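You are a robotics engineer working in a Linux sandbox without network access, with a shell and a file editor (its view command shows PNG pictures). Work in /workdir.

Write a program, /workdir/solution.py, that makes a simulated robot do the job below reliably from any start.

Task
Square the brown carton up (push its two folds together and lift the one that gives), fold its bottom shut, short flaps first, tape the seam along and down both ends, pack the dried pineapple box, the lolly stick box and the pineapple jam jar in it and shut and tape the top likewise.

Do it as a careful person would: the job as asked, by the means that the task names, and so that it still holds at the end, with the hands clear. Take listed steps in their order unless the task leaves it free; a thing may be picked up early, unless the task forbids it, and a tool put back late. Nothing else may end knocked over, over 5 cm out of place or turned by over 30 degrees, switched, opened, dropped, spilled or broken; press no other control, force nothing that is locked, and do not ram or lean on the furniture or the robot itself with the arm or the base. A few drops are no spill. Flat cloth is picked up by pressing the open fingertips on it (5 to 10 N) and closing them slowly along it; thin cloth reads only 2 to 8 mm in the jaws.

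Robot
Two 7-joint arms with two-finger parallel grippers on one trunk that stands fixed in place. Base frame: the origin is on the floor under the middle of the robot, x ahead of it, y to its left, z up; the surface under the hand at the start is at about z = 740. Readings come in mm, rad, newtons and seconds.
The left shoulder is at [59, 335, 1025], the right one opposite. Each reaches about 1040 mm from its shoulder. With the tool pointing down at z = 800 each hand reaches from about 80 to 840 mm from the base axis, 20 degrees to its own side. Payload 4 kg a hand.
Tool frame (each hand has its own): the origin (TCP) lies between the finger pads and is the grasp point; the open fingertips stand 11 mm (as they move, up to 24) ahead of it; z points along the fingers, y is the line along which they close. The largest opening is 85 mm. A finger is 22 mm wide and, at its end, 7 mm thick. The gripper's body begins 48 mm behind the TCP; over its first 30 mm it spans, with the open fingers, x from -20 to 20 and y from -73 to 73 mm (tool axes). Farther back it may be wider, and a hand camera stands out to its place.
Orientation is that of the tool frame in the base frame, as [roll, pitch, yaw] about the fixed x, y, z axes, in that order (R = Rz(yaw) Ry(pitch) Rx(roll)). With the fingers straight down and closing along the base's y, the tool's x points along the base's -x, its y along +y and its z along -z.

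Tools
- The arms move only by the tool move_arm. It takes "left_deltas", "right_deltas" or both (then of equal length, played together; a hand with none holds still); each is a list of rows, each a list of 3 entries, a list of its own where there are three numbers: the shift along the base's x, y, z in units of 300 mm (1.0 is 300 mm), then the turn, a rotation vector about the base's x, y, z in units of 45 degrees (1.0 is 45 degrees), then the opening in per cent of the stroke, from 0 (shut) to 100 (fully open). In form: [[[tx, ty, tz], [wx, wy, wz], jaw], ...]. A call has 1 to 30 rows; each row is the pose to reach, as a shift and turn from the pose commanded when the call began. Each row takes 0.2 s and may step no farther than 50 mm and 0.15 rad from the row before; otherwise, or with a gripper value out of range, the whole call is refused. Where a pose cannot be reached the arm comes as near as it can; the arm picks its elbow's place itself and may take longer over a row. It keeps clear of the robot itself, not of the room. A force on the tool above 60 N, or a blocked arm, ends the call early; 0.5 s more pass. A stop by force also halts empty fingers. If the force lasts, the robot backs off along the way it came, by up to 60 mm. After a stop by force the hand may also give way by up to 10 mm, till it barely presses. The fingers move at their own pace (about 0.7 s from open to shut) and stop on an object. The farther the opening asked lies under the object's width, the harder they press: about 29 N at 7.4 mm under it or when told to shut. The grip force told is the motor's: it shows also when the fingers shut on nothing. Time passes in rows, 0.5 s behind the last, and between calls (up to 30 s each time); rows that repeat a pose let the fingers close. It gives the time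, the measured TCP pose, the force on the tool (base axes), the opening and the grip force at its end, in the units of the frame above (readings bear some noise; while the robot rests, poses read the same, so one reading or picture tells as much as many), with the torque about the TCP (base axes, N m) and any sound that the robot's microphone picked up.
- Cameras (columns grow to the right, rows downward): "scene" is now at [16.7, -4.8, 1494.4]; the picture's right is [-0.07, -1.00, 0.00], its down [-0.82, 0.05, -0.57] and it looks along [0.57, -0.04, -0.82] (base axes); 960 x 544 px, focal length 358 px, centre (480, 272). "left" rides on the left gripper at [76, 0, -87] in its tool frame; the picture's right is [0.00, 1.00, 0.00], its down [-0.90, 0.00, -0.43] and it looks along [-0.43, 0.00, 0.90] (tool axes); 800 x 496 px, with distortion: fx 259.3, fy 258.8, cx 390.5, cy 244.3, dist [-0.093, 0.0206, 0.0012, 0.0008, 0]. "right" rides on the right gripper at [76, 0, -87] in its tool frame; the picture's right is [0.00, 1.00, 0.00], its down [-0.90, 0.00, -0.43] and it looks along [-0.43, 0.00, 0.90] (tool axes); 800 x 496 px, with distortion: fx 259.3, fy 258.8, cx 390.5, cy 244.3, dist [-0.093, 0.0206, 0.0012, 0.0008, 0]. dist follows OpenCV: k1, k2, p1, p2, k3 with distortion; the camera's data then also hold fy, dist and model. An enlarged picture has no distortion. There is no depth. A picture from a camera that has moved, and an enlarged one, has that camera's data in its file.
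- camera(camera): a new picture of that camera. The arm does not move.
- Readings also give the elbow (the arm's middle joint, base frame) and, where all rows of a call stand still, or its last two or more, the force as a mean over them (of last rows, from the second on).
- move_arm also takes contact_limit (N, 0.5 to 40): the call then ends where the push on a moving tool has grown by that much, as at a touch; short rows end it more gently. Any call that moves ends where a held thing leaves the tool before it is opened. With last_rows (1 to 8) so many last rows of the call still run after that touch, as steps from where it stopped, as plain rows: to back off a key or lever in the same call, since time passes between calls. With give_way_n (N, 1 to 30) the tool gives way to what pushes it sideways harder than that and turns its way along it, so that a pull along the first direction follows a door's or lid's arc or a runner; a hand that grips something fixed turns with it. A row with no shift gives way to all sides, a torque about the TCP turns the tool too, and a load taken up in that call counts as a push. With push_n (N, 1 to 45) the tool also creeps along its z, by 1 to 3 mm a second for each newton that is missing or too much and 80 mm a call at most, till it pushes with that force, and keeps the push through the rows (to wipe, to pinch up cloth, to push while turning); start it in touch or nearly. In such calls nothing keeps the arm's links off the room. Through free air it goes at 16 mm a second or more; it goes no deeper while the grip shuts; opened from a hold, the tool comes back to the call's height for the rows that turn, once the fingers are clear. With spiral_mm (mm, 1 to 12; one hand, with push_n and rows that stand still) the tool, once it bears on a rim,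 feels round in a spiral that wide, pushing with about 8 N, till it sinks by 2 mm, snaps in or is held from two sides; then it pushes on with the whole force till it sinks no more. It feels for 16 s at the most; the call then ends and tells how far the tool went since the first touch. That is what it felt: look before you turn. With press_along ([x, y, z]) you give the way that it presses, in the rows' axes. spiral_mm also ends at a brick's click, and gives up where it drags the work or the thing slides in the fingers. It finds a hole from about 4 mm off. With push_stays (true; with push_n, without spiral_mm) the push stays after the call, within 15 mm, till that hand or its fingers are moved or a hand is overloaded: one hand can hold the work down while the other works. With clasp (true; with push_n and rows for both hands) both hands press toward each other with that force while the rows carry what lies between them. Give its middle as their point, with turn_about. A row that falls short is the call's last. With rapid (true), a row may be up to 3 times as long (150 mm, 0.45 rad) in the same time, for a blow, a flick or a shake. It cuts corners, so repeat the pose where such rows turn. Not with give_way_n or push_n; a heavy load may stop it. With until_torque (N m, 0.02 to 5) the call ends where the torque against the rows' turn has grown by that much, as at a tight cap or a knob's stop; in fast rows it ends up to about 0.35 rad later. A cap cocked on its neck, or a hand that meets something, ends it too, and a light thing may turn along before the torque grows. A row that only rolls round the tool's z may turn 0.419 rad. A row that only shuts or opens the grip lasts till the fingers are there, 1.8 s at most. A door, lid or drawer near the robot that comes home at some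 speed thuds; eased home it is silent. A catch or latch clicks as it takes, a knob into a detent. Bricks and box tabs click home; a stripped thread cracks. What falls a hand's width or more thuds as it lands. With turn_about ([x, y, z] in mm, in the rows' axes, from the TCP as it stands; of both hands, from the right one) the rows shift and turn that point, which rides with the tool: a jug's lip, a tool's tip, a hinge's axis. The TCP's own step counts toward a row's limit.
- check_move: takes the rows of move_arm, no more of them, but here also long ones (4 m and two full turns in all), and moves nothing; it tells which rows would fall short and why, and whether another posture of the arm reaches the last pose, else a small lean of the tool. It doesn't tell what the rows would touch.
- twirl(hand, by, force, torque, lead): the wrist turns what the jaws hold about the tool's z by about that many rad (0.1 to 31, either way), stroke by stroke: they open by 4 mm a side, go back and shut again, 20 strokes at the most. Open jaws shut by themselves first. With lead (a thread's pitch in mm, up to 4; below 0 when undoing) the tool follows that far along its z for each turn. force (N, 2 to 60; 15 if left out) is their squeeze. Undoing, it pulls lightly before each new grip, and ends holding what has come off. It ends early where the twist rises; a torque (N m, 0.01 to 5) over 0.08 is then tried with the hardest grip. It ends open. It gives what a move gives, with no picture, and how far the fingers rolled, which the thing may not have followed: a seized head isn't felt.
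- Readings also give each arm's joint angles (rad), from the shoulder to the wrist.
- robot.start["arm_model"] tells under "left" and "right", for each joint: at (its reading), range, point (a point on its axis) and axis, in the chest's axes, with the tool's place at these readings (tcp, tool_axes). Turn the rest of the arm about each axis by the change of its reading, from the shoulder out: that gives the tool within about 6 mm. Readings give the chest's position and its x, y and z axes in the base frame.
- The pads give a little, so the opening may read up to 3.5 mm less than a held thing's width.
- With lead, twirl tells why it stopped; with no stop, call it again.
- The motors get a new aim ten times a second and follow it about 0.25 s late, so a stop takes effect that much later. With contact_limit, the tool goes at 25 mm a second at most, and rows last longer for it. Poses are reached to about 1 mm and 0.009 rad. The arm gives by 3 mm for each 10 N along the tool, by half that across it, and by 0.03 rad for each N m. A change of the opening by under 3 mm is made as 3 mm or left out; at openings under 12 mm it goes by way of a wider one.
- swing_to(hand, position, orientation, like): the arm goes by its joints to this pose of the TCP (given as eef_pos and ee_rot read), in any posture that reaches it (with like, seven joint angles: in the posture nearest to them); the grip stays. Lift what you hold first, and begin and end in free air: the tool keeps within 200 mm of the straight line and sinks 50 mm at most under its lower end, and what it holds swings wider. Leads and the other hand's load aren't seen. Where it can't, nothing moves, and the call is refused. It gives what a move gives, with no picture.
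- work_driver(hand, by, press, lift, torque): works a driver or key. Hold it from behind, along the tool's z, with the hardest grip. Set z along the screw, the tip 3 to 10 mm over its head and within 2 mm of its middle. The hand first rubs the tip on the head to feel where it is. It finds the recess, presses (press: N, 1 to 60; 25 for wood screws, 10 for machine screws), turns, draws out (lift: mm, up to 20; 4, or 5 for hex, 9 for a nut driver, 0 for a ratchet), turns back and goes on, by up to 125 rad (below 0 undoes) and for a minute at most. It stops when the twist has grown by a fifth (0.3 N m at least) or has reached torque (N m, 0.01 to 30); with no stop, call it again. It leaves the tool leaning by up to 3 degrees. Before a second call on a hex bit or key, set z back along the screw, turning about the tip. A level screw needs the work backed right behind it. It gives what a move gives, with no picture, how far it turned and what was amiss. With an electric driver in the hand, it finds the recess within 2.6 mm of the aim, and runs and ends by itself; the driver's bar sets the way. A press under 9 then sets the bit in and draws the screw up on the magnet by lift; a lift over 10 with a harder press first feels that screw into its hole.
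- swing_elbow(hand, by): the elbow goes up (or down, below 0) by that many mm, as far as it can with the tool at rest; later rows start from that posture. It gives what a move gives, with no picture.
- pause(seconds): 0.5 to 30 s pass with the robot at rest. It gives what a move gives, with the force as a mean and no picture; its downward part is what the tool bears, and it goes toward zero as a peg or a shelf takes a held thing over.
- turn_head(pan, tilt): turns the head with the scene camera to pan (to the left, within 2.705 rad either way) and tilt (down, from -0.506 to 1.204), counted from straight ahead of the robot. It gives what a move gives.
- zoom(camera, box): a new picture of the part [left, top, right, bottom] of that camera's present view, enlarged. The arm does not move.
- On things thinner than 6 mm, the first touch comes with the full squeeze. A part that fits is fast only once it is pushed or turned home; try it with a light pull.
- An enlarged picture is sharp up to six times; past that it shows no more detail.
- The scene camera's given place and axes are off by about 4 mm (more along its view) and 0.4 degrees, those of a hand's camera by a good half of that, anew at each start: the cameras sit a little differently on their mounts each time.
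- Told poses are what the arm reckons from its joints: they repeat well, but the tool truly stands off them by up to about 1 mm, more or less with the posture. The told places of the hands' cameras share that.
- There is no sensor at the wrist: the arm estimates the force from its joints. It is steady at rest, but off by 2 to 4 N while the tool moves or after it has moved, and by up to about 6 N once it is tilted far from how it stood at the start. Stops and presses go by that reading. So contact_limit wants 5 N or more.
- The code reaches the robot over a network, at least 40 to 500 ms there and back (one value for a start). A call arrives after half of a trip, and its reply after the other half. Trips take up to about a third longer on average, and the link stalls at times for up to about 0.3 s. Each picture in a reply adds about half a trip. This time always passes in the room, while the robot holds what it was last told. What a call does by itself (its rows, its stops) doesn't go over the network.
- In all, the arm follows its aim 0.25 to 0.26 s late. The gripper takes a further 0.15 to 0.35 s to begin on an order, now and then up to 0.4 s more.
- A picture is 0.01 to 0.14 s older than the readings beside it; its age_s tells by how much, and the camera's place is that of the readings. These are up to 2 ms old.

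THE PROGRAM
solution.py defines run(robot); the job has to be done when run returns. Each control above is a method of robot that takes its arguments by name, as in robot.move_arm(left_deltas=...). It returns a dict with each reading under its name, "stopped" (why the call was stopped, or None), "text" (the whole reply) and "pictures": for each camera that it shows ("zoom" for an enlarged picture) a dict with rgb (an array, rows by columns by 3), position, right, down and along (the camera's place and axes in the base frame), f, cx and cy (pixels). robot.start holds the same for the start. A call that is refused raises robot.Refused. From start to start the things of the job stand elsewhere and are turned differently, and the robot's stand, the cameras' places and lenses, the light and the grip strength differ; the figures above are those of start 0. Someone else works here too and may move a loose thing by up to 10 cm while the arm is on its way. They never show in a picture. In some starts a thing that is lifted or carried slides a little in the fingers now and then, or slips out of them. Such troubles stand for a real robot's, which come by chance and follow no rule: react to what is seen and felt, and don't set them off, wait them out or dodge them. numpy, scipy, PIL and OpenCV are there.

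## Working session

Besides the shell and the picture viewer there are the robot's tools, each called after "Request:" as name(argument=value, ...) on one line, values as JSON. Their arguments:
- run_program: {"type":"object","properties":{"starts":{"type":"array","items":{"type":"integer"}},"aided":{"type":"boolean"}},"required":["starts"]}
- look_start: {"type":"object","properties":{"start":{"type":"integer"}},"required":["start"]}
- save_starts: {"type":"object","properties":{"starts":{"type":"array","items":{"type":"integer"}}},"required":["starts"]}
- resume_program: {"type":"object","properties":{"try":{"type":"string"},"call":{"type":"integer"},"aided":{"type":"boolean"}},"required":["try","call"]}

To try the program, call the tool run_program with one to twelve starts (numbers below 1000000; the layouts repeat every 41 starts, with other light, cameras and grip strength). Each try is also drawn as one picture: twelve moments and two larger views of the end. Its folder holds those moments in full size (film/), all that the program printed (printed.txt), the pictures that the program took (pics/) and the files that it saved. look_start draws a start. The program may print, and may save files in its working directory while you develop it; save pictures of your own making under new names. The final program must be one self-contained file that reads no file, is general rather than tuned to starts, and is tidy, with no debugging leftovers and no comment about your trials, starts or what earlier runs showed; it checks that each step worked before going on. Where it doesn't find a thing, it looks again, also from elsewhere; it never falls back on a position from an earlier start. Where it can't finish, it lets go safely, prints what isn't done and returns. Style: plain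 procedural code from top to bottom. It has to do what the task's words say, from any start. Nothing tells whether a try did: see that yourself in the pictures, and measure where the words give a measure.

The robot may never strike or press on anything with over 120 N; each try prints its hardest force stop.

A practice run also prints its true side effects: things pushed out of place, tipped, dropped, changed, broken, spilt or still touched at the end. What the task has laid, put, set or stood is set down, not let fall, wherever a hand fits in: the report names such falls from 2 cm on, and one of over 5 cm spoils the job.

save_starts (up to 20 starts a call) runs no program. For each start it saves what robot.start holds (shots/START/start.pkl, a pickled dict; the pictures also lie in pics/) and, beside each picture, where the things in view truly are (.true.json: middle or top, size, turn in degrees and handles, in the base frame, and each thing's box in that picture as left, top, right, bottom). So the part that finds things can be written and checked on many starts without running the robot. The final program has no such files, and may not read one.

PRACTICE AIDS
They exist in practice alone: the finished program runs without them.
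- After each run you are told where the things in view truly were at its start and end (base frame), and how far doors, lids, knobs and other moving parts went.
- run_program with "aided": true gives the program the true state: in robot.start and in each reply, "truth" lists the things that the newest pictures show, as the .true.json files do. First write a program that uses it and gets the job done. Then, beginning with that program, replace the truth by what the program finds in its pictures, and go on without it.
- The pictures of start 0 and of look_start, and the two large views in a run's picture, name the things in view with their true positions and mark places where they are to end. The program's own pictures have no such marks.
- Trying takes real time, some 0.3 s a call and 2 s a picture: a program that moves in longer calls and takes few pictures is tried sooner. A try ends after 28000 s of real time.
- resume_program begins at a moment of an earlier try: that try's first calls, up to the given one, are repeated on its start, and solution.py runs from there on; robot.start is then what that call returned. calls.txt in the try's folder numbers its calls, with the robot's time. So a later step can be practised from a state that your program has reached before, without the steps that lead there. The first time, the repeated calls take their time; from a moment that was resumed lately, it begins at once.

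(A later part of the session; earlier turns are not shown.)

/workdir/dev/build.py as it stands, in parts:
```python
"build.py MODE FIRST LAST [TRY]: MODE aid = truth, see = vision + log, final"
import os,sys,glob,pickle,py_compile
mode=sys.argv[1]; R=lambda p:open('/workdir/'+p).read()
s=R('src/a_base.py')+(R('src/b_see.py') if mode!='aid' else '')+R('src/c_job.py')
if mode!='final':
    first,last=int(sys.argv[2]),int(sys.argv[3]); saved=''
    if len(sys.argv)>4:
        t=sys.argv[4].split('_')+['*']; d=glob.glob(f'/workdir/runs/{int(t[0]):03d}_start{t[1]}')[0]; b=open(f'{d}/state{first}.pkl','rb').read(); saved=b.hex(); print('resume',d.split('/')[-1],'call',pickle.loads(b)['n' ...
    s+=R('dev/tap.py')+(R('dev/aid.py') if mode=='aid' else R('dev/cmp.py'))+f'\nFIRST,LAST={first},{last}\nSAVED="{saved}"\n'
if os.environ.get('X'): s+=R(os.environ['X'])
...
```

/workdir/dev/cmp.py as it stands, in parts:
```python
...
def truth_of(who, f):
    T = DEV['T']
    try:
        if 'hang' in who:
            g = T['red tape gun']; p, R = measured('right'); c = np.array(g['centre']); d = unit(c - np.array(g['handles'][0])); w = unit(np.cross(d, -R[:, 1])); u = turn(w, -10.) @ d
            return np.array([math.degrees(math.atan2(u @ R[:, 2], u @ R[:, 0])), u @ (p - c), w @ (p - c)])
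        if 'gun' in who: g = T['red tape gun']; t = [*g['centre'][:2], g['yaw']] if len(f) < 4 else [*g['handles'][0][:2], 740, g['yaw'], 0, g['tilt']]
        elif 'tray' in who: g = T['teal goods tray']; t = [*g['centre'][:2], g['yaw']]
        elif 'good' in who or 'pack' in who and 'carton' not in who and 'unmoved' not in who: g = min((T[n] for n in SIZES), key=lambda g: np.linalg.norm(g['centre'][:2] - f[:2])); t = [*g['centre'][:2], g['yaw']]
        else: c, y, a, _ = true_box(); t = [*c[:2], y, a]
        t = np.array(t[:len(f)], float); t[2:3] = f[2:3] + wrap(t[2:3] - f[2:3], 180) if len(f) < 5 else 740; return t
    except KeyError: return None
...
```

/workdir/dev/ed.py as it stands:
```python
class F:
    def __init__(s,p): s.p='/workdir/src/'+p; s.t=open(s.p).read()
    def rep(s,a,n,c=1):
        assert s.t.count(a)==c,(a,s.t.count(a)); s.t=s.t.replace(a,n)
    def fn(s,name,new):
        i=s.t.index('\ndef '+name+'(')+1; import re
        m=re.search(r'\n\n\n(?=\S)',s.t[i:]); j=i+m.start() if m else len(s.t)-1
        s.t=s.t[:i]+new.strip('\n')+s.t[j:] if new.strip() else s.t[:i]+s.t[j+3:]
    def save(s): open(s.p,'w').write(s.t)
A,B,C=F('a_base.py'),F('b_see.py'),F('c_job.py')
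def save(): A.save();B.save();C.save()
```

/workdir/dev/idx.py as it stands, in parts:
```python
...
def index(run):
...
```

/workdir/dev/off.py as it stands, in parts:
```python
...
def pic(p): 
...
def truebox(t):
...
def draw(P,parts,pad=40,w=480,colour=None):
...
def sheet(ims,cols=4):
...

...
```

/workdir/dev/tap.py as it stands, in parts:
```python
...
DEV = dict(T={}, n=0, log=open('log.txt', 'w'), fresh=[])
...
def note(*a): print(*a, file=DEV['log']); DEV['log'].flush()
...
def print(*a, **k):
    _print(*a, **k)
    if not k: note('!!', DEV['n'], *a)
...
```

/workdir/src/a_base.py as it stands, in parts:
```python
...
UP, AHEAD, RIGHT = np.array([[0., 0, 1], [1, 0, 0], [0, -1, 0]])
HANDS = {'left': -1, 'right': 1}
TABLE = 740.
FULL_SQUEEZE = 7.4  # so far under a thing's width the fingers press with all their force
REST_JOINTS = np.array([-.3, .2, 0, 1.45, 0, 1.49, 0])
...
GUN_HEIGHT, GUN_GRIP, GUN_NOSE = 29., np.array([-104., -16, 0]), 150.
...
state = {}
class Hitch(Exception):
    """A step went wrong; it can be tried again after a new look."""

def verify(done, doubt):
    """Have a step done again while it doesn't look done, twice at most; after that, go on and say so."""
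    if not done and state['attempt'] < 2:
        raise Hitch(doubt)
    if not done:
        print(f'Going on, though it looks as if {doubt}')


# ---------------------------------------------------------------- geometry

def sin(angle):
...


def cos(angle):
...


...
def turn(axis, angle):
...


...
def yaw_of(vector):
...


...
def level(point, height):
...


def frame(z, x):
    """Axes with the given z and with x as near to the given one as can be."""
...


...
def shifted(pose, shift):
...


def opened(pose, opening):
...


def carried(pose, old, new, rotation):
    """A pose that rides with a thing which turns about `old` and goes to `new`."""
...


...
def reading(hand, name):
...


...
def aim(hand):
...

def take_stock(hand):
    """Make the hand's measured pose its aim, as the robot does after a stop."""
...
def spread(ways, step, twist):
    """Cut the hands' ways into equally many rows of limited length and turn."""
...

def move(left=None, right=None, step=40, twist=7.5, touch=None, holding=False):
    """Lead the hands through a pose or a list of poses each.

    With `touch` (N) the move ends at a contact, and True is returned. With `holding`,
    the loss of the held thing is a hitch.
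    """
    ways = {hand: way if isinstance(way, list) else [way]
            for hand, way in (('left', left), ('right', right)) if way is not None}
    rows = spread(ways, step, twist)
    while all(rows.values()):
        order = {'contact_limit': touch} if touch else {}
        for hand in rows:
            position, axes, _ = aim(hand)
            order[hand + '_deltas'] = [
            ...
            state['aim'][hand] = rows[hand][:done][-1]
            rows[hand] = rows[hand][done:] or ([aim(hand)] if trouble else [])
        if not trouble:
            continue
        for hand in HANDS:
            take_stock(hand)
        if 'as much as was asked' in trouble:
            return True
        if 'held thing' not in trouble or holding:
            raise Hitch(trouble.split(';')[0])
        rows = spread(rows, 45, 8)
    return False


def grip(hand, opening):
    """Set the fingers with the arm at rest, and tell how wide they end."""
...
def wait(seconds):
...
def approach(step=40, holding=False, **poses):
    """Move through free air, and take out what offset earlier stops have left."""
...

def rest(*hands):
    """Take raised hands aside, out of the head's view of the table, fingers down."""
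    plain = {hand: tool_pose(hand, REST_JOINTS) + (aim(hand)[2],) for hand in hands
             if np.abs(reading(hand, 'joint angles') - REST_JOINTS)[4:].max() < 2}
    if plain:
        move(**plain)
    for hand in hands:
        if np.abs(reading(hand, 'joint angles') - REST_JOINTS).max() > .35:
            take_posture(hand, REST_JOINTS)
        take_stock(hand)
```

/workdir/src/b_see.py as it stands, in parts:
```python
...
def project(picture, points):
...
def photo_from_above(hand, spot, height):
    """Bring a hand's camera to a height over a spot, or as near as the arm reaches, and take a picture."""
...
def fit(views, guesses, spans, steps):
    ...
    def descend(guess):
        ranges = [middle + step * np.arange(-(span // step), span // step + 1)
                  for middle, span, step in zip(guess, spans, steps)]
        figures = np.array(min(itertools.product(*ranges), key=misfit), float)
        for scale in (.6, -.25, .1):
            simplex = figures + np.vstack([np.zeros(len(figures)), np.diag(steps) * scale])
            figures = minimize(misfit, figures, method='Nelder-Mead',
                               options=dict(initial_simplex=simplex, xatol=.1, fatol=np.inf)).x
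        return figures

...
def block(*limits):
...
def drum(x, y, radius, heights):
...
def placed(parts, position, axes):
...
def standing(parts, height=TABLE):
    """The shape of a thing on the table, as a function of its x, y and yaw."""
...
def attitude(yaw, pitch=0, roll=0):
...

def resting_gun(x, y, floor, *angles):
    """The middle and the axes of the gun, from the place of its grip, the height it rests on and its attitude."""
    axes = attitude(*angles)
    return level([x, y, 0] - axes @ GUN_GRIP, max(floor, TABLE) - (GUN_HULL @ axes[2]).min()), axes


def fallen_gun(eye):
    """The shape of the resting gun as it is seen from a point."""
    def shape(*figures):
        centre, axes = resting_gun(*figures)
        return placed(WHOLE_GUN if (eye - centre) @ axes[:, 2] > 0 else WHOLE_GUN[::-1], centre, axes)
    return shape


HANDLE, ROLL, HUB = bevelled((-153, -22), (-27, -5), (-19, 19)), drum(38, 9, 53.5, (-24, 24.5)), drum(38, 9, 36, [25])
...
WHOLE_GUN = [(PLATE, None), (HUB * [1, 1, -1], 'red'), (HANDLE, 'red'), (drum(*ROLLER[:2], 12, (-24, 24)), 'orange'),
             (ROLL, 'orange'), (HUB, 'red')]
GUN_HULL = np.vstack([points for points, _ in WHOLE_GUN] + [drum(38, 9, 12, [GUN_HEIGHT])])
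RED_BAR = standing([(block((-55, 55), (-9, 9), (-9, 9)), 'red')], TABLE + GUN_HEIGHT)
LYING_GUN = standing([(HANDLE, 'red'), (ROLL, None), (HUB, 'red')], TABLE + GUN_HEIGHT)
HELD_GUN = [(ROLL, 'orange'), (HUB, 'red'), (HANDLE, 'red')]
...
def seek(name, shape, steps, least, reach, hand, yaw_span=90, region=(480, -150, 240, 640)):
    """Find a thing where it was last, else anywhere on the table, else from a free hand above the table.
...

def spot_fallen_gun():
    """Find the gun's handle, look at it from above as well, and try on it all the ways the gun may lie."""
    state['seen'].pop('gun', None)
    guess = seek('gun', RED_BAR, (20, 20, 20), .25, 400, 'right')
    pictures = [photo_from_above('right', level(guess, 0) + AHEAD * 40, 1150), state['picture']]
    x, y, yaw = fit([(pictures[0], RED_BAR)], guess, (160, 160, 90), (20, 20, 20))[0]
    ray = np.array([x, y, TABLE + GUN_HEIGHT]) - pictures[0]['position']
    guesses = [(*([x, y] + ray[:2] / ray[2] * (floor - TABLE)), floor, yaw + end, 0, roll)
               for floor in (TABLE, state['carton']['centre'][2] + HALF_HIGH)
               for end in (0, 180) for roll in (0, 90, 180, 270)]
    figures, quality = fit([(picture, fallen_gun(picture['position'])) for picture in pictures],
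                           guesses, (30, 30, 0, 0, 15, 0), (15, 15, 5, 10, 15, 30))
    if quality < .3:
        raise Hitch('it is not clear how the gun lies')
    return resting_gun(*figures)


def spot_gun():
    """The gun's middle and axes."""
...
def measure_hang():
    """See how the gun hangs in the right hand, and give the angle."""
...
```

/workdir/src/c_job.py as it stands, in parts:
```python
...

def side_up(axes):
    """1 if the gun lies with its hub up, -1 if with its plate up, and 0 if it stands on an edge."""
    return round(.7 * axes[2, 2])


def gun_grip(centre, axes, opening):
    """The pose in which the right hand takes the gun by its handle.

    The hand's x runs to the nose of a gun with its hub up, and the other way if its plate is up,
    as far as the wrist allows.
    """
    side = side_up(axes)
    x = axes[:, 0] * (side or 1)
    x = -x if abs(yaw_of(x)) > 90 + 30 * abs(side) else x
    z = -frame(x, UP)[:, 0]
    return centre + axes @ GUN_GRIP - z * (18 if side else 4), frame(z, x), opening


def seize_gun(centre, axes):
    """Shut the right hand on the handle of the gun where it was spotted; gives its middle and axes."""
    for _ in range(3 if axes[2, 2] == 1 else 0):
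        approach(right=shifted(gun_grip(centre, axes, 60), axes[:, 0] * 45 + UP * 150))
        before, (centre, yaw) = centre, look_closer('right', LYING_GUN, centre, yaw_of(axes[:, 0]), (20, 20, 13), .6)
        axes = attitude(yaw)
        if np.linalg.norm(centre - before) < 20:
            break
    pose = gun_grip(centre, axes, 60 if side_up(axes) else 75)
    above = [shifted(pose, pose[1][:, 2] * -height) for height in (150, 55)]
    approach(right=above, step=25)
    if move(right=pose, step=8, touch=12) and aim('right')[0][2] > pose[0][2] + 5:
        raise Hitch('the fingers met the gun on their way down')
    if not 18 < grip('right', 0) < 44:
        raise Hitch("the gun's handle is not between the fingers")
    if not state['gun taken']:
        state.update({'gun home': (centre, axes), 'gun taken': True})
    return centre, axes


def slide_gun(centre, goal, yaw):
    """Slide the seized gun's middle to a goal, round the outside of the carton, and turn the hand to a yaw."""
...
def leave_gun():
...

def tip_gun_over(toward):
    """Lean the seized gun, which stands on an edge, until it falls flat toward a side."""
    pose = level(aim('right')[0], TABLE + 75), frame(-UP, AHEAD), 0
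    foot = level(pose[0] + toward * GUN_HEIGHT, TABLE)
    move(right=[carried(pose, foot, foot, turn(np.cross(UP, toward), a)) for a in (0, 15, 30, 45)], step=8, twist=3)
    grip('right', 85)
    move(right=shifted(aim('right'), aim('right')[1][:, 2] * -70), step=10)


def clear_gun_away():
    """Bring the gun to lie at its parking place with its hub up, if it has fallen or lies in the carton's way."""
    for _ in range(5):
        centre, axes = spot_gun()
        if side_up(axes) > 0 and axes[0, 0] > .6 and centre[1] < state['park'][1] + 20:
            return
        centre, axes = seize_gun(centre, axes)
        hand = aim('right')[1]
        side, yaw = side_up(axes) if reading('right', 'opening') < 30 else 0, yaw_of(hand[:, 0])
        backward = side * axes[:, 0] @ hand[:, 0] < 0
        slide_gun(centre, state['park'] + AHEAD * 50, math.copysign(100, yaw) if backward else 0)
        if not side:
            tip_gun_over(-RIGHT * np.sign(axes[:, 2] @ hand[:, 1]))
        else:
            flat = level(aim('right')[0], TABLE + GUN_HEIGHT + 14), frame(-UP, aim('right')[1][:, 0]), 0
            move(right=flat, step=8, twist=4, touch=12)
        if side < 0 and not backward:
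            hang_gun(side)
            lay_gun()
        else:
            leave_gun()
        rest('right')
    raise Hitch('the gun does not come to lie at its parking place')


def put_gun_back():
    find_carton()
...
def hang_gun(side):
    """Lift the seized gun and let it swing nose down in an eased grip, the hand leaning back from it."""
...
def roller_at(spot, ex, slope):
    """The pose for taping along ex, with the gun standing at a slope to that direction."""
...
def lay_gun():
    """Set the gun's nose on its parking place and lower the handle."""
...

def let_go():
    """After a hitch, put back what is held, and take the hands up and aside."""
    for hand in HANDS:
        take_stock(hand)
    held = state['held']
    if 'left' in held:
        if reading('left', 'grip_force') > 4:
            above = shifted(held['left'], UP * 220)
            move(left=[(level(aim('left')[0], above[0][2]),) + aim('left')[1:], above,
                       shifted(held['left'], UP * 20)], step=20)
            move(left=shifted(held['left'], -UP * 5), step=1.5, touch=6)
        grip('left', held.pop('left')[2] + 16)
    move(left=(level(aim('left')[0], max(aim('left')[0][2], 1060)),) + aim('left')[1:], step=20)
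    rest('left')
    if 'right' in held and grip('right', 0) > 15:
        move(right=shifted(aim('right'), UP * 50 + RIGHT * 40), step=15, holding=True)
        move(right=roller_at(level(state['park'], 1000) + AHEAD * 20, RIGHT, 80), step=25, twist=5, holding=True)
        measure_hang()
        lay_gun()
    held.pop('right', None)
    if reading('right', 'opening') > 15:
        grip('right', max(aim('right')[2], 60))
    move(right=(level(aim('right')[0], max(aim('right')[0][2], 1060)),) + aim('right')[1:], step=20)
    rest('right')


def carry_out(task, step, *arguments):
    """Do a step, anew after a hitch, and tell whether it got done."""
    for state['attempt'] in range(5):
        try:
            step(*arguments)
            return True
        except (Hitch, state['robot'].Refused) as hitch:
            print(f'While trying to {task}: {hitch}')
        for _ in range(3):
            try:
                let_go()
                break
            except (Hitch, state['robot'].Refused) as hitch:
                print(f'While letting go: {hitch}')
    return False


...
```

```bash
cd /workdir && python3 -c "import scipy; print(scipy.__version__)" && cp -r src src_ctx8a && cat > /tmp/e.py <<'EOF'
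exec(open('/workdir/dev/ed.py').read())
B.rep('''        figures = np.array(min(itertools.product(*ranges), key=misfit), float)
        for scale in (.6, -.25, .1):
            simplex = figures + np.vstack([np.zeros(len(figures)), np.diag(steps) * scale])
            figures = minimize(misfit, figures, method='Nelder-Mead',
''','''        figures = np.array(min(itertools.product(*ranges), key=misfit), float)
        bounds = figures[:, None] + np.outer(steps, [-4, 4])
        for scale in (.6, -.25, .1):
            simplex = figures + np.vstack([np.zeros(len(figures)), np.diag(steps) * scale])
            figures = minimize(misfit, figures, method='Nelder-Mead', bounds=bounds,
''')
B.fn('resting_gun','''
def red_bar(x, y, yaw, z=TABLE + GUN_HEIGHT, pitch=0):
    """The core of the gun's handle."""
    return placed([(BAR, 'red')], np.array([x, y, z]), attitude(yaw, pitch))


def gun_at(x, y, yaw, z, pitch, roll):
    """The middle and the axes of the gun, from the middle of its handle and its attitude."""
    axes = attitude(yaw, pitch, roll)
    return [x, y, z] - axes @ HANDLE.mean(0), axes
''')
B.rep('''    """The shape of the resting gun as it is seen from a point."""
    def shape(*figures):
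        centre, axes = resting_gun(*figures)''','''    """The shape of the gun in any attitude, as it is seen from a point."""
    def shape(*figures):
        centre, axes = gun_at(*figures)''')
B.rep('''GUN_HULL = np.vstack([points for points, _ in WHOLE_GUN] + [drum(38, 9, 12, [GUN_HEIGHT])])
RED_BAR = standing([(block((-55, 55), (-9, 9), (-9, 9)), 'red')], TABLE + GUN_HEIGHT)
''','''BAR = block((-58, 58), (-11, 11), (-11, 11))
''')
B.fn('spot_fallen_gun','''
def spot_fallen_gun():
    """Find the gun's handle from three sides, and try on it all the ways the gun may lie."""
    state['seen'].pop('gun', None)
    spot = level(seek('gun', red_bar, (20, 20, 20), .2, 400, 'right'), TABLE + GUN_HEIGHT)
    spot += (state['picture']['position'] - spot) * .1
    pictures = [photo_from_above('right', spot + AHEAD * 40 + RIGHT * side, 1190) for side in (-110, 130)]
    pictures.append(state['picture'])
    x, y, yaw, z, pitch = fit([(picture, red_bar) for picture in pictures], (*spot[:2], 0, 860, 0),
                              (120, 120, 80, 100, 60), (24, 24, 26, 25, 30))[0]
    guesses = [(x, y, yaw + 90 - 90 * end, z, pitch * end, roll) for end in (1, -1) for roll in (0, 90, 180, 270)]
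    figures, quality = fit([(picture, fallen_gun(picture['position'])) for picture in pictures],
                           guesses, (0, 0, 12, 0, 12, 30), (15, 15, 12, 15, 12, 30))
    if quality < .3:
        raise Hitch('it is not clear how the gun lies')
    return gun_at(*figures)
''')
C.fn('side_up','''
def side_up(axes):
    """1 if the gun lies with its hub up, -1 if with its plate up, and 0 if it stands on an edge."""
    return np.sign(axes[2, 2]) * (abs(axes[2, 2]) > abs(axes[2, 1]))
''')
C.fn('gun_grip','''
def gun_grip(centre, axes, opening):
    """The pose in which the right hand takes the gun by its handle.

    The hand's x runs to the nose of a gun with its hub up, and the other way if its plate is up,
    as far as the wrist allows.
    """
    side = side_up(axes)
    x = np.cross(axes[:, 1 if side else 2], UP)
    x = -x if abs(yaw_of(x)) > (120 if side else 90) else x
    height = 18 if side else 4 + 16 * abs(axes[2, 0])
    return centre + axes @ GUN_GRIP + UP * height, frame(-UP, x), opening
''')
C.rep('''    above = [shifted(pose, pose[1][:, 2] * -height) for height in (150, 55)]
    approach(right=above, step=25)''','''    approach(right=[shifted(pose, UP * 150), shifted(pose, UP * 70)], step=25)''')
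C.fn('tip_gun_over','''
def right_gun(centre, axes):
    """Lift the seized gun off what it leans on, and lower it at its parking place with its nose trailing.

    If it comes to stand on an edge, it is leant over until it lies flat.
    """
    start, hand, _ = aim('right')
    down, length = frame(-UP, AHEAD), GUN_NOSE - GUN_GRIP[0]
    forward = AHEAD * np.sign(axes[:, 0] @ hand[:, 0])
    nose = level(state['park'] + AHEAD * 40 + forward * GUN_NOSE, TABLE + 20)
    arc = [(nose + (UP * sin(a) - forward * cos(a)) * length, down, 0) for a in (85, 70, 55, 40, 25, 13)]
    high = max(min(start[2], (centre + axes[:, 0] * GUN_NOSE)[2]) + length + 20, arc[0][0][2])
    move(right=[(level(start, high), hand, 0), (level(arc[0][0], high), down, 0)], step=20, twist=5, holding=True)
    move(right=arc, step=12)
    if reading('right', 'opening') < 30:
        move(right=shifted(arc[-1], -UP * 35), step=4, touch=8)
        leave_gun()
        return
    toward = -RIGHT * np.sign(axes[:, 2] @ hand[:, 1])
    foot = level(arc[-1][0] + toward * GUN_HEIGHT, TABLE)
    move(right=[carried(arc[-1], foot, foot, turn(np.cross(UP, toward), a)) for a in (15, 30, 45)], step=8, twist=3)
    grip('right', 85)
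    move(right=[shifted(aim('right'), aim('right')[1][:, 2] * -70), shifted(arc[-1], UP * 200)[:2] + (85,)], step=12)
''')
C.fn('clear_gun_away','''
def clear_gun_away():
    """Bring the gun to lie at its parking place with its hub up, if it has fallen or lies in the carton's way."""
    for _ in range(5):
        centre, axes = spot_gun()
        flat = abs(axes[2, 2]) > cos(20) and centre[2] < TABLE + GUN_HEIGHT + 25
        if flat and side_up(axes) > 0 and axes[0, 0] > .6 and centre[1] < state['park'][1] + 20:
            return
        centre, axes = seize_gun(centre, axes)
        hand = aim('right')[1]
        if not flat or reading('right', 'opening') > 30:
            right_gun(centre, axes)
        elif axes[:, 1] @ hand[:, 1] > 0:
            slide_gun(centre, state['park'] + AHEAD * 50, math.copysign(100, yaw_of(hand[:, 0])))
            leave_gun()
        else:
            slide_gun(centre, state['park'] + AHEAD * 50, 0)
            if side_up(axes) > 0:
                leave_gun()
            else:
                move(right=(level(aim('right')[0], TABLE + GUN_HEIGHT + 14), *aim('right')[1:]), step=8, touch=12)
                hang_gun(-1)
                lay_gun()
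        rest('right')
    raise Hitch('the gun does not come to lie at its parking place')
''')
save()
EOF
python3 /tmp/e.py && cat > /tmp/t3.py <<'EOF'
exec(open('/workdir/dev/off.py').read())
def test(run,ks):
    I=index(run); R=[i for i,x in enumerate(I) if 'right' in x[0]]
    for k in ks:
        i=R[k]; t=I[i][1]; g=t['all']['red tape gun']; c,y,a=truebox(t)
        state.update(carton=dict(roll=90,shut=1,flaps=90,angle=90,centre=c),seen={'carton':np.array([c[0],c[1],y,90])},held={})
        Z=[pic(p) for p,_ in I[i-3:i] if 'zoom' in p]; S=pic(I[i-2][0]); H=pic(I[i][0])
        G=globals(); G['photo']=lambda c:S; G['zoom_on']=lambda s,r:min(Z,key=lambda P:np.linalg.norm(project(P,s)-np.array(P['pixels'].shape[1::-1])/2)); G['photo_from_above']=lambda *a:H; G['rest']=lambda h:0
        t0=time.process_time(); cen,ax=spot_fallen_gun()
        print(run,cen-g['centre'],'handle',cen+ax@[-94,-16,0]-g['handles'][0],'w',ax[:,2].round(2).tolist(),round(time.process_time()-t0,1))
        for P in (H,state['picture']): ims.append(draw(P,placed(WHOLE_GUN,cen,ax),w=380))
_f=fit
def fit(*a):
    r=_f(*a)
    if V: print('   ',r[0],round(r[1],2))
    return r
ims=[];V=1
test('054_start100',[-1]);test('053_start100',[-1]);test('052_start30',[-1]);test('056_start100',[-1]); sheet(ims,4)
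EOF
python3 /tmp/t3.py
```

```text
1.16.1
    [ 728.7 -374.8 -168.8] 1.0
    [ 720.6 -374.  -167.2] 0.99
    [ 545.6 -362.7   40.7  757.   -41.5] 0.68
    [ 553.7 -353.5  213.   740.    53.8   56.8] 0.33
054_start100 [-44.8 -31.1  13.5] handle [-103.1  -13.4  -94.2] w [-0.08, 0.94, 0.32] 11.0
    [ 481.1 -576.1  -61.9] 0.37
    [ 480.8 -577.6  -61.5] 0.34
    [ 480.2 -577.2  -60.7  778.6  -26.6] 0.91
    [ 476.5 -568.3  118.1  763.9    2.7  181.8] 0.73
053_start100 [-0.5 -3.7  0.6] handle [ 0.6 -3.1  2.6] w [-0.05, 0.03, -1.0] 12.5
    [ 537.4 -605.9  -45.6] 0.36
    [ 530.6 -601.9  -45.7] 0.32
    [ 509.6 -582.5  -45.7  768.    -8.9] 0.86
    [ 505.2 -577.2  133.2  764.3    3.3  179.8] 0.84
052_start30 [-4.9  1.4  2.4] handle [-4.4  1.   2.9] w [-0.04, 0.04, -1.0] 12.8
    [ 556.8 -442.7 -168. ] 0.98
    [ 560.1 -441.1 -165.9] 1.0
    [ 461.1 -360.7   70.4  908.    46.2] 0.72
    [ 458.7 -361.1  249.9  905.9  -49.5  269. ] 0.67
056_start100 [ 2.1 -2.9  2. ] handle [ 3.2 -3.1  2.9] w [0.94, -0.33, -0.01] 14.3
```

View /tmp/m.png

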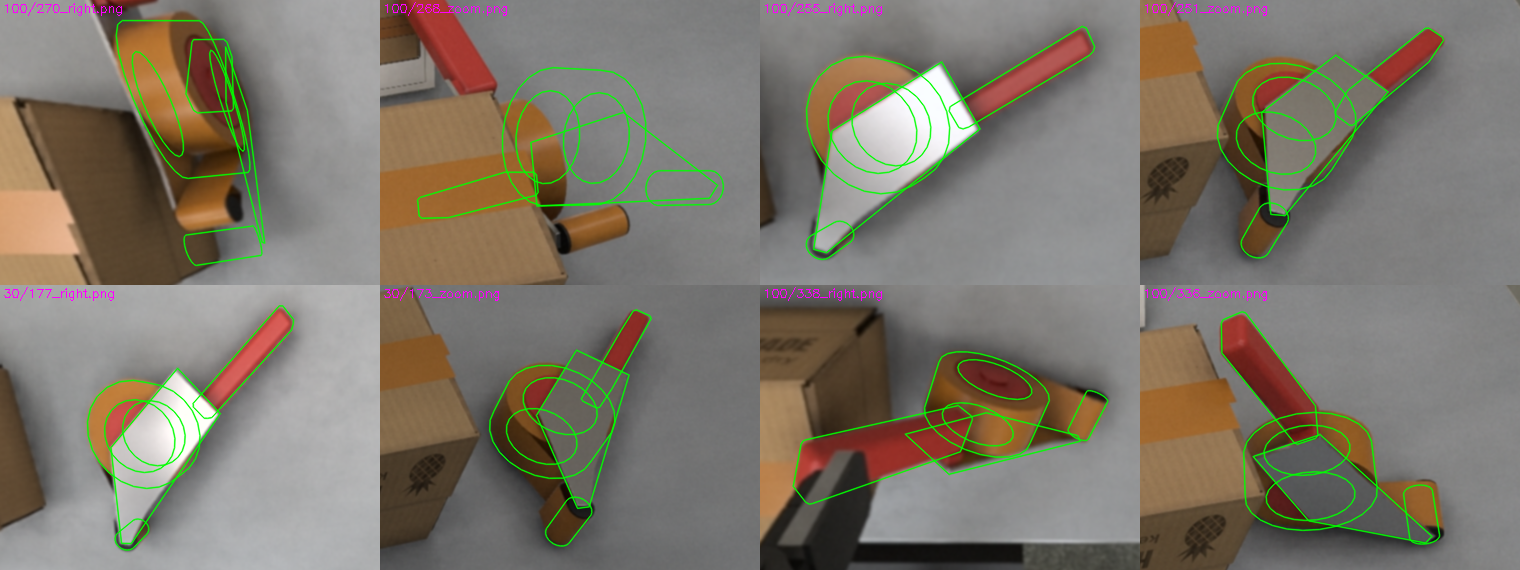

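```bash
cd /workdir && cat > /tmp/e.py <<'EOF'
exec(open('/workdir/dev/ed.py').read())
A.fn('verify','''
def verify(done, doubt):
    """Have a step done again while it doesn't look done, twice at most; after that, go on and say so."""
    if done:
        return
    state['doubts'] += 1
    if state['doubts'] <= 2:
        raise Hitch(doubt)
    print(f'Going on, though it looks as if {doubt}')
''')
A.rep('''touch=None, holding=False):
    """Lead the hands through a pose or a list of poses each.

    With `touch` (N) the move ends at a contact, and True is returned. With `holding`,
    the loss of the held thing is a hitch.
''','''touch=None, holding=False, loose=False):
    """Lead the hands through a pose or a list of poses each.

    With `touch` (N) the move ends at a contact, and True is returned. With `holding`,
    the loss of the held thing is a hitch. With `loose`, the end of an arm's reach is none.
''')
A.rep('''        if 'held thing' not in trouble or holding:
''','''        if loose and trouble == 'out of reach':
            return False
        if 'held thing' not in trouble or holding:
''')
A.rep('''        move(**plain)
''','''        move(loose=True, **plain)
''')
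A.rep('''def rest(*hands):''','''def withdraw(*hands):
    """Back the hands off whatever they touch, and raise them."""
    ways = {}
    for hand in hands:
        position, axes, opening = aim(hand)
        back = position - axes[:, 2] * 30
        if position[2] < CLEAR_HEIGHT:
            ways[hand] = [(back, axes, opening), (level(back, CLEAR_HEIGHT + 30), axes, opening)]
    if ways:
        move(step=20, loose=True, **ways)


def rest(*hands):''')
A.rep('''TABLE = 740.
''','''TABLE, CLEAR_HEIGHT = 740., 1040.
''')
C.fn('let_go','''
def let_go():
    """After a hitch, put back what is held, and take the hands up and aside."""
    for hand in HANDS:
        take_stock(hand)
    held = state['held']
    if 'left' in held:
        if reading('left', 'grip_force') > 4:
            above = shifted(held['left'], UP * 220)
            move(left=[(level(aim('left')[0], above[0][2]),) + aim('left')[1:], above,
                       shifted(held['left'], UP * 20)], step=20)
            move(left=shifted(held['left'], -UP * 5), step=1.5, touch=6)
        grip('left', held.pop('left')[2] + 16)
    if 'right' in held and grip('right', 0) > 15:
        withdraw('left')
        rest('left')
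        move(right=shifted(aim('right'), UP * 50 + RIGHT * 40), step=15, holding=True, loose=True)
        move(right=roller_at(level(state['park'], 900) + AHEAD * 20, RIGHT, 80), step=25, twist=5, holding=True)
        measure_hang()
        lay_gun()
    held.pop('right', None)
    if reading('right', 'opening') > 15:
        grip('right', max(aim('right')[2], 60))
    withdraw(*HANDS)
    rest(*HANDS)
''')
C.rep('''    for state['attempt'] in range(5):
''','''    state['doubts'] = 0
    for _ in range(8):
''')
save()
EOF
python3 /tmp/e.py && cat > dev/x.py <<'EOF'

# ---- deliberate drops of the gun, to practise the recovery
import random
_move = move
DROP = dict(left=0, at=None, rng=None)
def move(left=None, right=None, **k):
    names = [f.name for f in traceback.extract_stack()]
    if DROP['left'] and right is not None and 'right' in state['held'] and 'tape_half' in names and 'clear_gun_away' not in names and k.get('holding') and not k.get('touch') and left is None:
        rows = spread({'right': right if isinstance(right, list) else [right]}, k.get('step', 40), k.get('twist', 7.5))['right']
        if DROP['at'] is None: DROP['at'] = DROP['rng'].randint(8, 150)
        if DROP['at'] <= len(rows):
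            _move(right=rows[:max(DROP['at'], 1)], **k); DROP['at'] = None; DROP['left'] -= 1
            _move(right=opened(aim('right'), 34)); wait(1); _move(right=opened(aim('right'), 0)); note(DEV['n'], 'DROP', names[-3:-1], aim('right')[0])
            raise Hitch('dropped on purpose')
        DROP['at'] -= len(rows)
    return _move(left, right, **k)
_carry = carry_out
def carry_out(task, step, *a):
    if DROP['rng'] is None: DROP['rng'] = random.Random(int(abs(state['reply']['left_eef_pos'][0]) * 10) + 1)
    DROP['left'] = 3 if step is tape_half else 0
    return _carry(task, step, *a)
EOF
sed -i "s/if len(f) < 4 else \[\*g\['handles'\]\[0\]\[:2\], 740, g\['yaw'\], 0, g\['tilt'\]\]/if len(f) < 4 else [*g['handles'][0][:2], g['yaw'], g['handles'][0][2], 0, g['tilt']]/; s/ if len(f) < 5 else 740; return t/; return t/" dev/cmp.py
X=dev/x.py python3 dev/build.py see 0 7
```

```text
(no output)
```

Request:
run_program(starts=[101,102,103], aided=true)

```text
start 101: the program crashed; ended at 84 s after 41 calls; force stops 0; side effects: none; picture: runs/057_start101/film.png
truly, at the start (base frame, mm): brown carton middle [406.0, -38.0, 742.0], turned -105.0 degrees; dried pineapple box middle [376.0, 261.0, 764.0], turned 9.0 degrees; brown carton inside top [366.0, -27.0, 823.0], turned -105.0 degrees; lolly stick box middle [389.0, 177.0, 759.0], turned 9.0 degrees; pineapple jam jar middle [364.0, 340.0, 774.0], turned 9.0 degrees; brown carton back top flap middle [450.0, -216.0, 751.0], turned to 0.0 degrees (shut 90.0, open 0.0); brown carton front top flap middle [492.0, -61.0, 742.0], turned to 0.0 degrees (shut 90.0, open 0.0); brown carton left top flap middle [496.0, -31.0, 748.0], turned to 0.0 degrees (shut 90.0, open 0.0);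 brown carton back wall middle [364.0, -192.0, 751.0], turned to 178.0 degrees (shut 90.0, open 0.0); brown carton left wall middle [414.0, -9.0, 748.0], turned to 2.0 degrees (shut 90.0, open 0.0); carton leaflet middle [760.0, -52.0, 873.0], turned -98.0 degrees; brown carton back bottom flap middle [279.0, -169.0, 751.0], turned to 0.0 degrees (shut 90.0, open 0.0); teal goods tray middle [377.0, 256.0, 745.0], turned 9.0 degrees; brown carton front bottom flap middle [321.0, -15.0, 742.0], turned to 0.0 degrees (shut 90.0, open 0.0); brown carton left bottom flap middle [332.0, 13.0, 748.0], turned to 0.0 degrees (shut 90.0, open 0.0); red tape gun middle [440.0, -447.0, 769.0], turned 17.0 degrees
truly, at the end (base frame, mm): brown carton middle [436.0, -174.0, 742.0], turned -91.0 degrees; dried pineapple box middle [376.0, 261.0, 764.0], turned 9.0 degrees; brown carton inside top [394.0, -174.0, 823.0], turned -91.0 degrees; lolly stick box middle [389.0, 177.0, 759.0], turned 9.0 degrees; pineapple jam jar middle [364.0, 340.0, 774.0], turned 9.0 degrees; brown carton back wall middle [434.0, -334.0, 751.0], turned to 178.0 degrees (shut 90.0, open 0.0); brown carton left wall middle [436.0, -144.0, 748.0], turned to 2.0 degrees (shut 90.0, open 0.0); brown carton back top flap middle [523.0, -335.0, 751.0], turned to 0.0 degrees (shut 90.0, open 0.0); brown carton back bottom flap middle [345.0, -333.0, 751.0], turned to 0.0 degrees (shut 90.0, open 0.0); brown carton left top flap middle [521.0, -145.0, 748.0], turned to 0.0 degrees (shut 90.0, open 0.0); brown carton left bottom flap middle [351.0, -143.0, 748.0], turned to 0.0 degrees (shut 90.0, open 0.0); brown carton front top flap middle [524.0, -175.0, 742.0], turned to 0.0 degrees (shut 90.0, open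 0.0); brown carton front bottom flap middle [347.0, -173.0, 742.0], turned to 0.0 degrees (shut 90.0, open 0.0); red tape gun middle [499.0, -598.0, 769.0], turned 0.0 degrees; teal goods tray middle [377.0, 256.0, 745.0], turned 9.0 degrees; carton leaflet middle [760.0, -52.0, 873.0], turned -98.0 degrees
truly, parts that move: brown carton back top flap turns from 90 (shut) to 0 (open) degrees: 0 at the start, 0 to 0 on the way, 0 at the end; brown carton front top flap turns from 90 (shut) to 0 (open) degrees: 0 at the start, 0 to 0 on the way, 0 at the end; brown carton left top flap turns from 90 (shut) to 0 (open) degrees: 0 at the start, 0 to 0 on the way, 0 at the end; brown carton back wall turns from 90 (shut) to 0 (open) degrees: 178 at the start, 178 to 178 on the way, 178 at the end; brown carton left wall turns from 90 (shut) to 0 (open) degrees: 2 at the start, 2 to 2 on the way, 2 at the end; brown carton back bottom flap turns from 90 (shut) to 0 (open) degrees: 0 at the start, 0 to 0 on the way, 0 at the end; brown carton front bottom flap turns from 90 (shut) to 0 (open) degrees: 0 at the start, 0 to 0 on the way, 0 at the end; brown carton left bottom flap turns from 90 (shut) to 0 (open) degrees: 0 at the start, 0 to 0 on the way, 0 at the end
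Traceback (most recent call last):
  File "solution.py", line 1359, in run
    if not carry_out(*step): say('GAVE UP', k, DEV['n'], status()); state['robot'].camera(camera='scene'); return
           ~~~~~~~~~^^^^^^^
  File "solution.py", line 1413, in carry_out
    return _carry(task, step, *a)
  File "solution.py", line 1262, in carry_out
    step(*arguments)
    ~~~~^^^^^^^^^^^^
  File "solution.py", line 943, in square_up
    open_through([2, 4, 8, 12], 3)
    ~~~~~~~~~~~~^^^^^^^^^^^^^^^^^^
  File "solution.py", line 933, in open_through
    move([pair[0] for pair in poses], [pair[1] for pair in poses], step)
    ~~~~^^^^^^^^^^^^^^^^^^^^^^^^^^^^^^^^^^^^^^^^^^^^^^^^^^^^^^^^^^^^^^^^
TypeError: move() takes from 0 to 2 positional arguments but 3 were given

start 102: the program crashed; ended at 80 s after 40 calls; force stops 0; side effects: none; picture: runs/057_start102/film.png
truly, at the start (base frame, mm): brown carton middle [468.0, -145.0, 742.0], turned -95.0 degrees; dried pineapple box middle [503.0, 196.0, 764.0], turned 56.0 degrees; brown carton inside top [426.0, -141.0, 823.0], turned -95.0 degrees; lolly stick box middle [573.0, 148.0, 759.0], turned 56.0 degrees; pineapple jam jar middle [437.0, 241.0, 774.0], turned 56.0 degrees; teal goods tray middle [507.0, 193.0, 745.0], turned 56.0 degrees; brown carton left wall middle [471.0, -115.0, 748.0], turned to 2.0 degrees (shut 90.0, open 0.0); brown carton left bottom flap middle [386.0, -107.0, 748.0], turned to 0.0 degrees (shut 90.0, open 0.0); brown carton front bottom flap middle [380.0, -136.0, 742.0], turned to 0.0 degrees (shut 90.0, open 0.0); brown carton back wall middle [453.0, -304.0, 751.0], turned to 178.0 degrees (shut 90.0, open 0.0); brown carton back bottom flap middle [365.0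, -296.0, 751.0], turned to 0.0 degrees (shut 90.0, open 0.0); brown carton left top flap middle [556.0, -123.0, 748.0], turned to 0.0 degrees (shut 90.0, open 0.0); brown carton front top flap middle [557.0, -153.0, 742.0], turned to 0.0 degrees (shut 90.0, open 0.0); brown carton back top flap middle [542.0, -312.0, 751.0], turned to 0.0 degrees (shut 90.0, open 0.0); red tape gun middle [451.0, -510.0, 769.0], turned 18.0 degrees
truly, at the end (base frame, mm): brown carton middle [447.0, -172.0, 742.0], turned -90.0 degrees; dried pineapple box middle [503.0, 196.0, 764.0], turned 56.0 degrees; brown carton inside top [405.0, -172.0, 823.0], turned -90.0 degrees; lolly stick box middle [573.0, 148.0, 759.0], turned 56.0 degrees; pineapple jam jar middle [437.0, 241.0, 774.0], turned 56.0 degrees; brown carton back wall middle [447.0, -332.0, 751.0], turned to 178.0 degrees (shut 90.0, open 0.0); brown carton left wall middle [447.0, -142.0, 748.0], turned to 2.0 degrees (shut 90.0, open 0.0); brown carton back top flap middle [535.0, -332.0, 751.0], turned to 0.0 degrees (shut 90.0, open 0.0); brown carton back bottom flap middle [358.0, -331.0, 751.0], turned to 0.0 degrees (shut 90.0, open 0.0); brown carton left top flap middle [532.0, -142.0, 748.0], turned to 0.0 degrees (shut 90.0, open 0.0); brown carton left bottom flap middle [362.0, -141.0, 748.0], turned to 0.0 degrees (shut 90.0, open 0.0); brown carton front top flap middle [536.0, -172.0, 742.0], turned to 0.0 degrees (shut 90.0, open 0.0); brown carton front bottom flap middle [358.0, -172.0, 742.0], turned to 0.0 degrees (shut 90.0, open 0.0); red tape gun middle [499.0, -599.0, 769.0], turned 0.0 degrees; teal goods tray middle [507.0, 193.0, 745.0], turned 56.0 degrees; carton leaflet middle [819.0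, -190.0, 873.0], turned -86.0 degrees
truly, parts that move: brown carton left wall turns from 90 (shut) to 0 (open) degrees: 2 at the start, 2 to 2 on the way, 2 at the end; brown carton left bottom flap turns from 90 (shut) to 0 (open) degrees: 0 at the start, 0 to 0 on the way, 0 at the end; brown carton front bottom flap turns from 90 (shut) to 0 (open) degrees: 0 at the start, 0 to 0 on the way, 0 at the end; brown carton back wall turns from 90 (shut) to 0 (open) degrees: 178 at the start, 178 to 178 on the way, 178 at the end; brown carton back bottom flap turns from 90 (shut) to 0 (open) degrees: 0 at the start, 0 to 0 on the way, 0 at the end; brown carton left top flap turns from 90 (shut) to 0 (open) degrees: 0 at the start, 0 to 0 on the way, 0 at the end; brown carton front top flap turns from 90 (shut) to 0 (open) degrees: 0 at the start, 0 to 0 on the way, 0 at the end; brown carton back top flap turns from 90 (shut) to 0 (open) degrees: 0 at the start, 0 to 0 on the way, 0 at the end
Traceback (most recent call last):
  File "solution.py", line 1359, in run
    if not carry_out(*step): say('GAVE UP', k, DEV['n'], status()); state['robot'].camera(camera='scene'); return
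           ~~~~~~~~~^^^^^^^
  File "solution.py", line 1413, in carry_out
    return _carry(task, step, *a)
  File "solution.py", line 1262, in carry_out
    step(*arguments)
    ~~~~^^^^^^^^^^^^
  File "solution.py", line 943, in square_up
    open_through([2, 4, 8, 12], 3)
    ~~~~~~~~~~~~^^^^^^^^^^^^^^^^^^
  File "solution.py", line 933, in open_through
    move([pair[0] for pair in poses], [pair[1] for pair in poses], step)
    ~~~~^^^^^^^^^^^^^^^^^^^^^^^^^^^^^^^^^^^^^^^^^^^^^^^^^^^^^^^^^^^^^^^^
TypeError: move() takes from 0 to 2 positional arguments but 3 were given

start 103: the program crashed; ended at 81 s after 41 calls; force stops 0; side effects: none; picture: runs/057_start103/film.png
truly, at the start (base frame, mm): brown carton middle [432.0, -72.0, 742.0], turned -110.0 degrees; dried pineapple box middle [363.0, 201.0, 764.0], turned 104.0 degrees; brown carton inside top [392.0, -57.0, 823.0], turned -110.0 degrees; lolly stick box middle [445.0, 221.0, 759.0], turned 104.0 degrees; pineapple jam jar middle [285.0, 182.0, 774.0], turned 104.0 degrees; brown carton back top flap middle [460.0, -253.0, 751.0], turned to 0.0 degrees (shut 90.0, open 0.0); brown carton back wall middle [376.0, -222.0, 751.0], turned to 178.0 degrees (shut 90.0, open 0.0); brown carton front top flap middle [515.0, -103.0, 742.0], turned to 0.0 degrees (shut 90.0, open 0.0); brown carton left top flap middle [522.0, -73.0, 748.0], turned to 0.0 degrees (shut 90.0, open 0.0); brown carton left wall middle [442.0, -43.0, 748.0], turned to 2.0 degrees (shut 90.0, open 0.0); brown carton back bottom flap middle [293.0, -191.0, 751.0], turned to 0.0 degrees (shut 90.0, open 0.0); carton leaflet middle [766.0, -71.0, 873.0], turned -104.0 degrees; teal goods tray middle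 [367.0, 202.0, 745.0], turned 104.0 degrees; brown carton front bottom flap middle [348.0, -41.0, 742.0], turned to 0.0 degrees (shut 90.0, open 0.0); brown carton left bottom flap middle [362.0, -14.0, 748.0], turned to 0.0 degrees (shut 90.0, open 0.0); red tape gun middle [387.0, -520.0, 769.0], turned 9.0 degrees
truly, at the end (base frame, mm): brown carton middle [437.0, -171.0, 742.0], turned -91.0 degrees; dried pineapple box middle [363.0, 201.0, 764.0], turned 104.0 degrees; brown carton inside top [395.0, -170.0, 823.0], turned -91.0 degrees; lolly stick box middle [445.0, 221.0, 759.0], turned 104.0 degrees; pineapple jam jar middle [285.0, 182.0, 774.0], turned 104.0 degrees; brown carton back wall middle [433.0, -330.0, 751.0], turned to 178.0 degrees (shut 90.0, open 0.0); brown carton left wall middle [437.0, -141.0, 748.0], turned to 2.0 degrees (shut 90.0, open 0.0); brown carton back top flap middle [522.0, -332.0, 751.0], turned to 0.0 degrees (shut 90.0, open 0.0); brown carton back bottom flap middle [345.0, -329.0, 751.0], turned to 0.0 degrees (shut 90.0, open 0.0); brown carton left bottom flap middle [352.0, -139.0, 748.0], turned to 0.0 degrees (shut 90.0, open 0.0); brown carton left top flap middle [522.0, -142.0, 748.0], turned to 0.0 degrees (shut 90.0, open 0.0); brown carton front bottom flap middle [348.0, -169.0, 742.0], turned to 0.0 degrees (shut 90.0, open 0.0); brown carton front top flap middle [526.0, -172.0, 742.0], turned to 0.0 degrees (shut 90.0, open 0.0); red tape gun middle [502.0, -599.0, 769.0], turned 0.0 degrees; teal goods tray middle [367.0, 202.0, 745.0], turned 104.0 degrees; carton leaflet middle [766.0, -71.0, 873.0], turned -104.0 degrees
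truly, parts that move: brown carton back top flap turns from 90 (shut) to 0 (open) degrees: 0 at the start, 0 to 0 on the way, 0 at the end; brown carton back wall turns from 90 (shut) to 0 (open) degrees: 178 at the start, 178 to 178 on the way, 178 at the end; brown carton front top flap turns from 90 (shut) to 0 (open) degrees: 0 at the start, 0 to 0 on the way, 0 at the end; brown carton left top flap turns from 90 (shut) to 0 (open) degrees: 0 at the start, 0 to 0 on the way, 0 at the end; brown carton left wall turns from 90 (shut) to 0 (open) degrees: 2 at the start, 2 to 2 on the way, 2 at the end; brown carton back bottom flap turns from 90 (shut) to 0 (open) degrees: 0 at the start, 0 to 0 on the way, 0 at the end; brown carton front bottom flap turns from 90 (shut) to 0 (open) degrees: 0 at the start, 0 to 0 on the way, 0 at the end; brown carton left bottom flap turns from 90 (shut) to 0 (open) degrees: 0 at the start, 0 to 0 on the way, 0 at the end
Traceback (most recent call last):
  File "solution.py", line 1359, in run
    if not carry_out(*step): say('GAVE UP', k, DEV['n'], status()); state['robot'].camera(camera='scene'); return
           ~~~~~~~~~^^^^^^^
  File "solution.py", line 1413, in carry_out
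    return _carry(task, step, *a)
  File "solution.py", line 1262, in carry_out
    step(*arguments)
    ~~~~^^^^^^^^^^^^
  File "solution.py", line 943, in square_up
    open_through([2, 4, 8, 12], 3)
    ~~~~~~~~~~~~^^^^^^^^^^^^^^^^^^
  File "solution.py", line 933, in open_through
    move([pair[0] for pair in poses], [pair[1] for pair in poses], step)
    ~~~~^^^^^^^^^^^^^^^^^^^^^^^^^^^^^^^^^^^^^^^^^^^^^^^^^^^^^^^^^^^^^^^^
TypeError: move() takes from 0 to 2 positional arguments but 3 were given
```

```bash
cd /workdir && sed -i 's/^def move(left=None, right=None, \*\*k):/def move(left=None, right=None, step=40, **k):\n    k["step"] = step/' dev/x.py && X=dev/x.py python3 dev/build.py see 0 7
```

```text
(no output)
```

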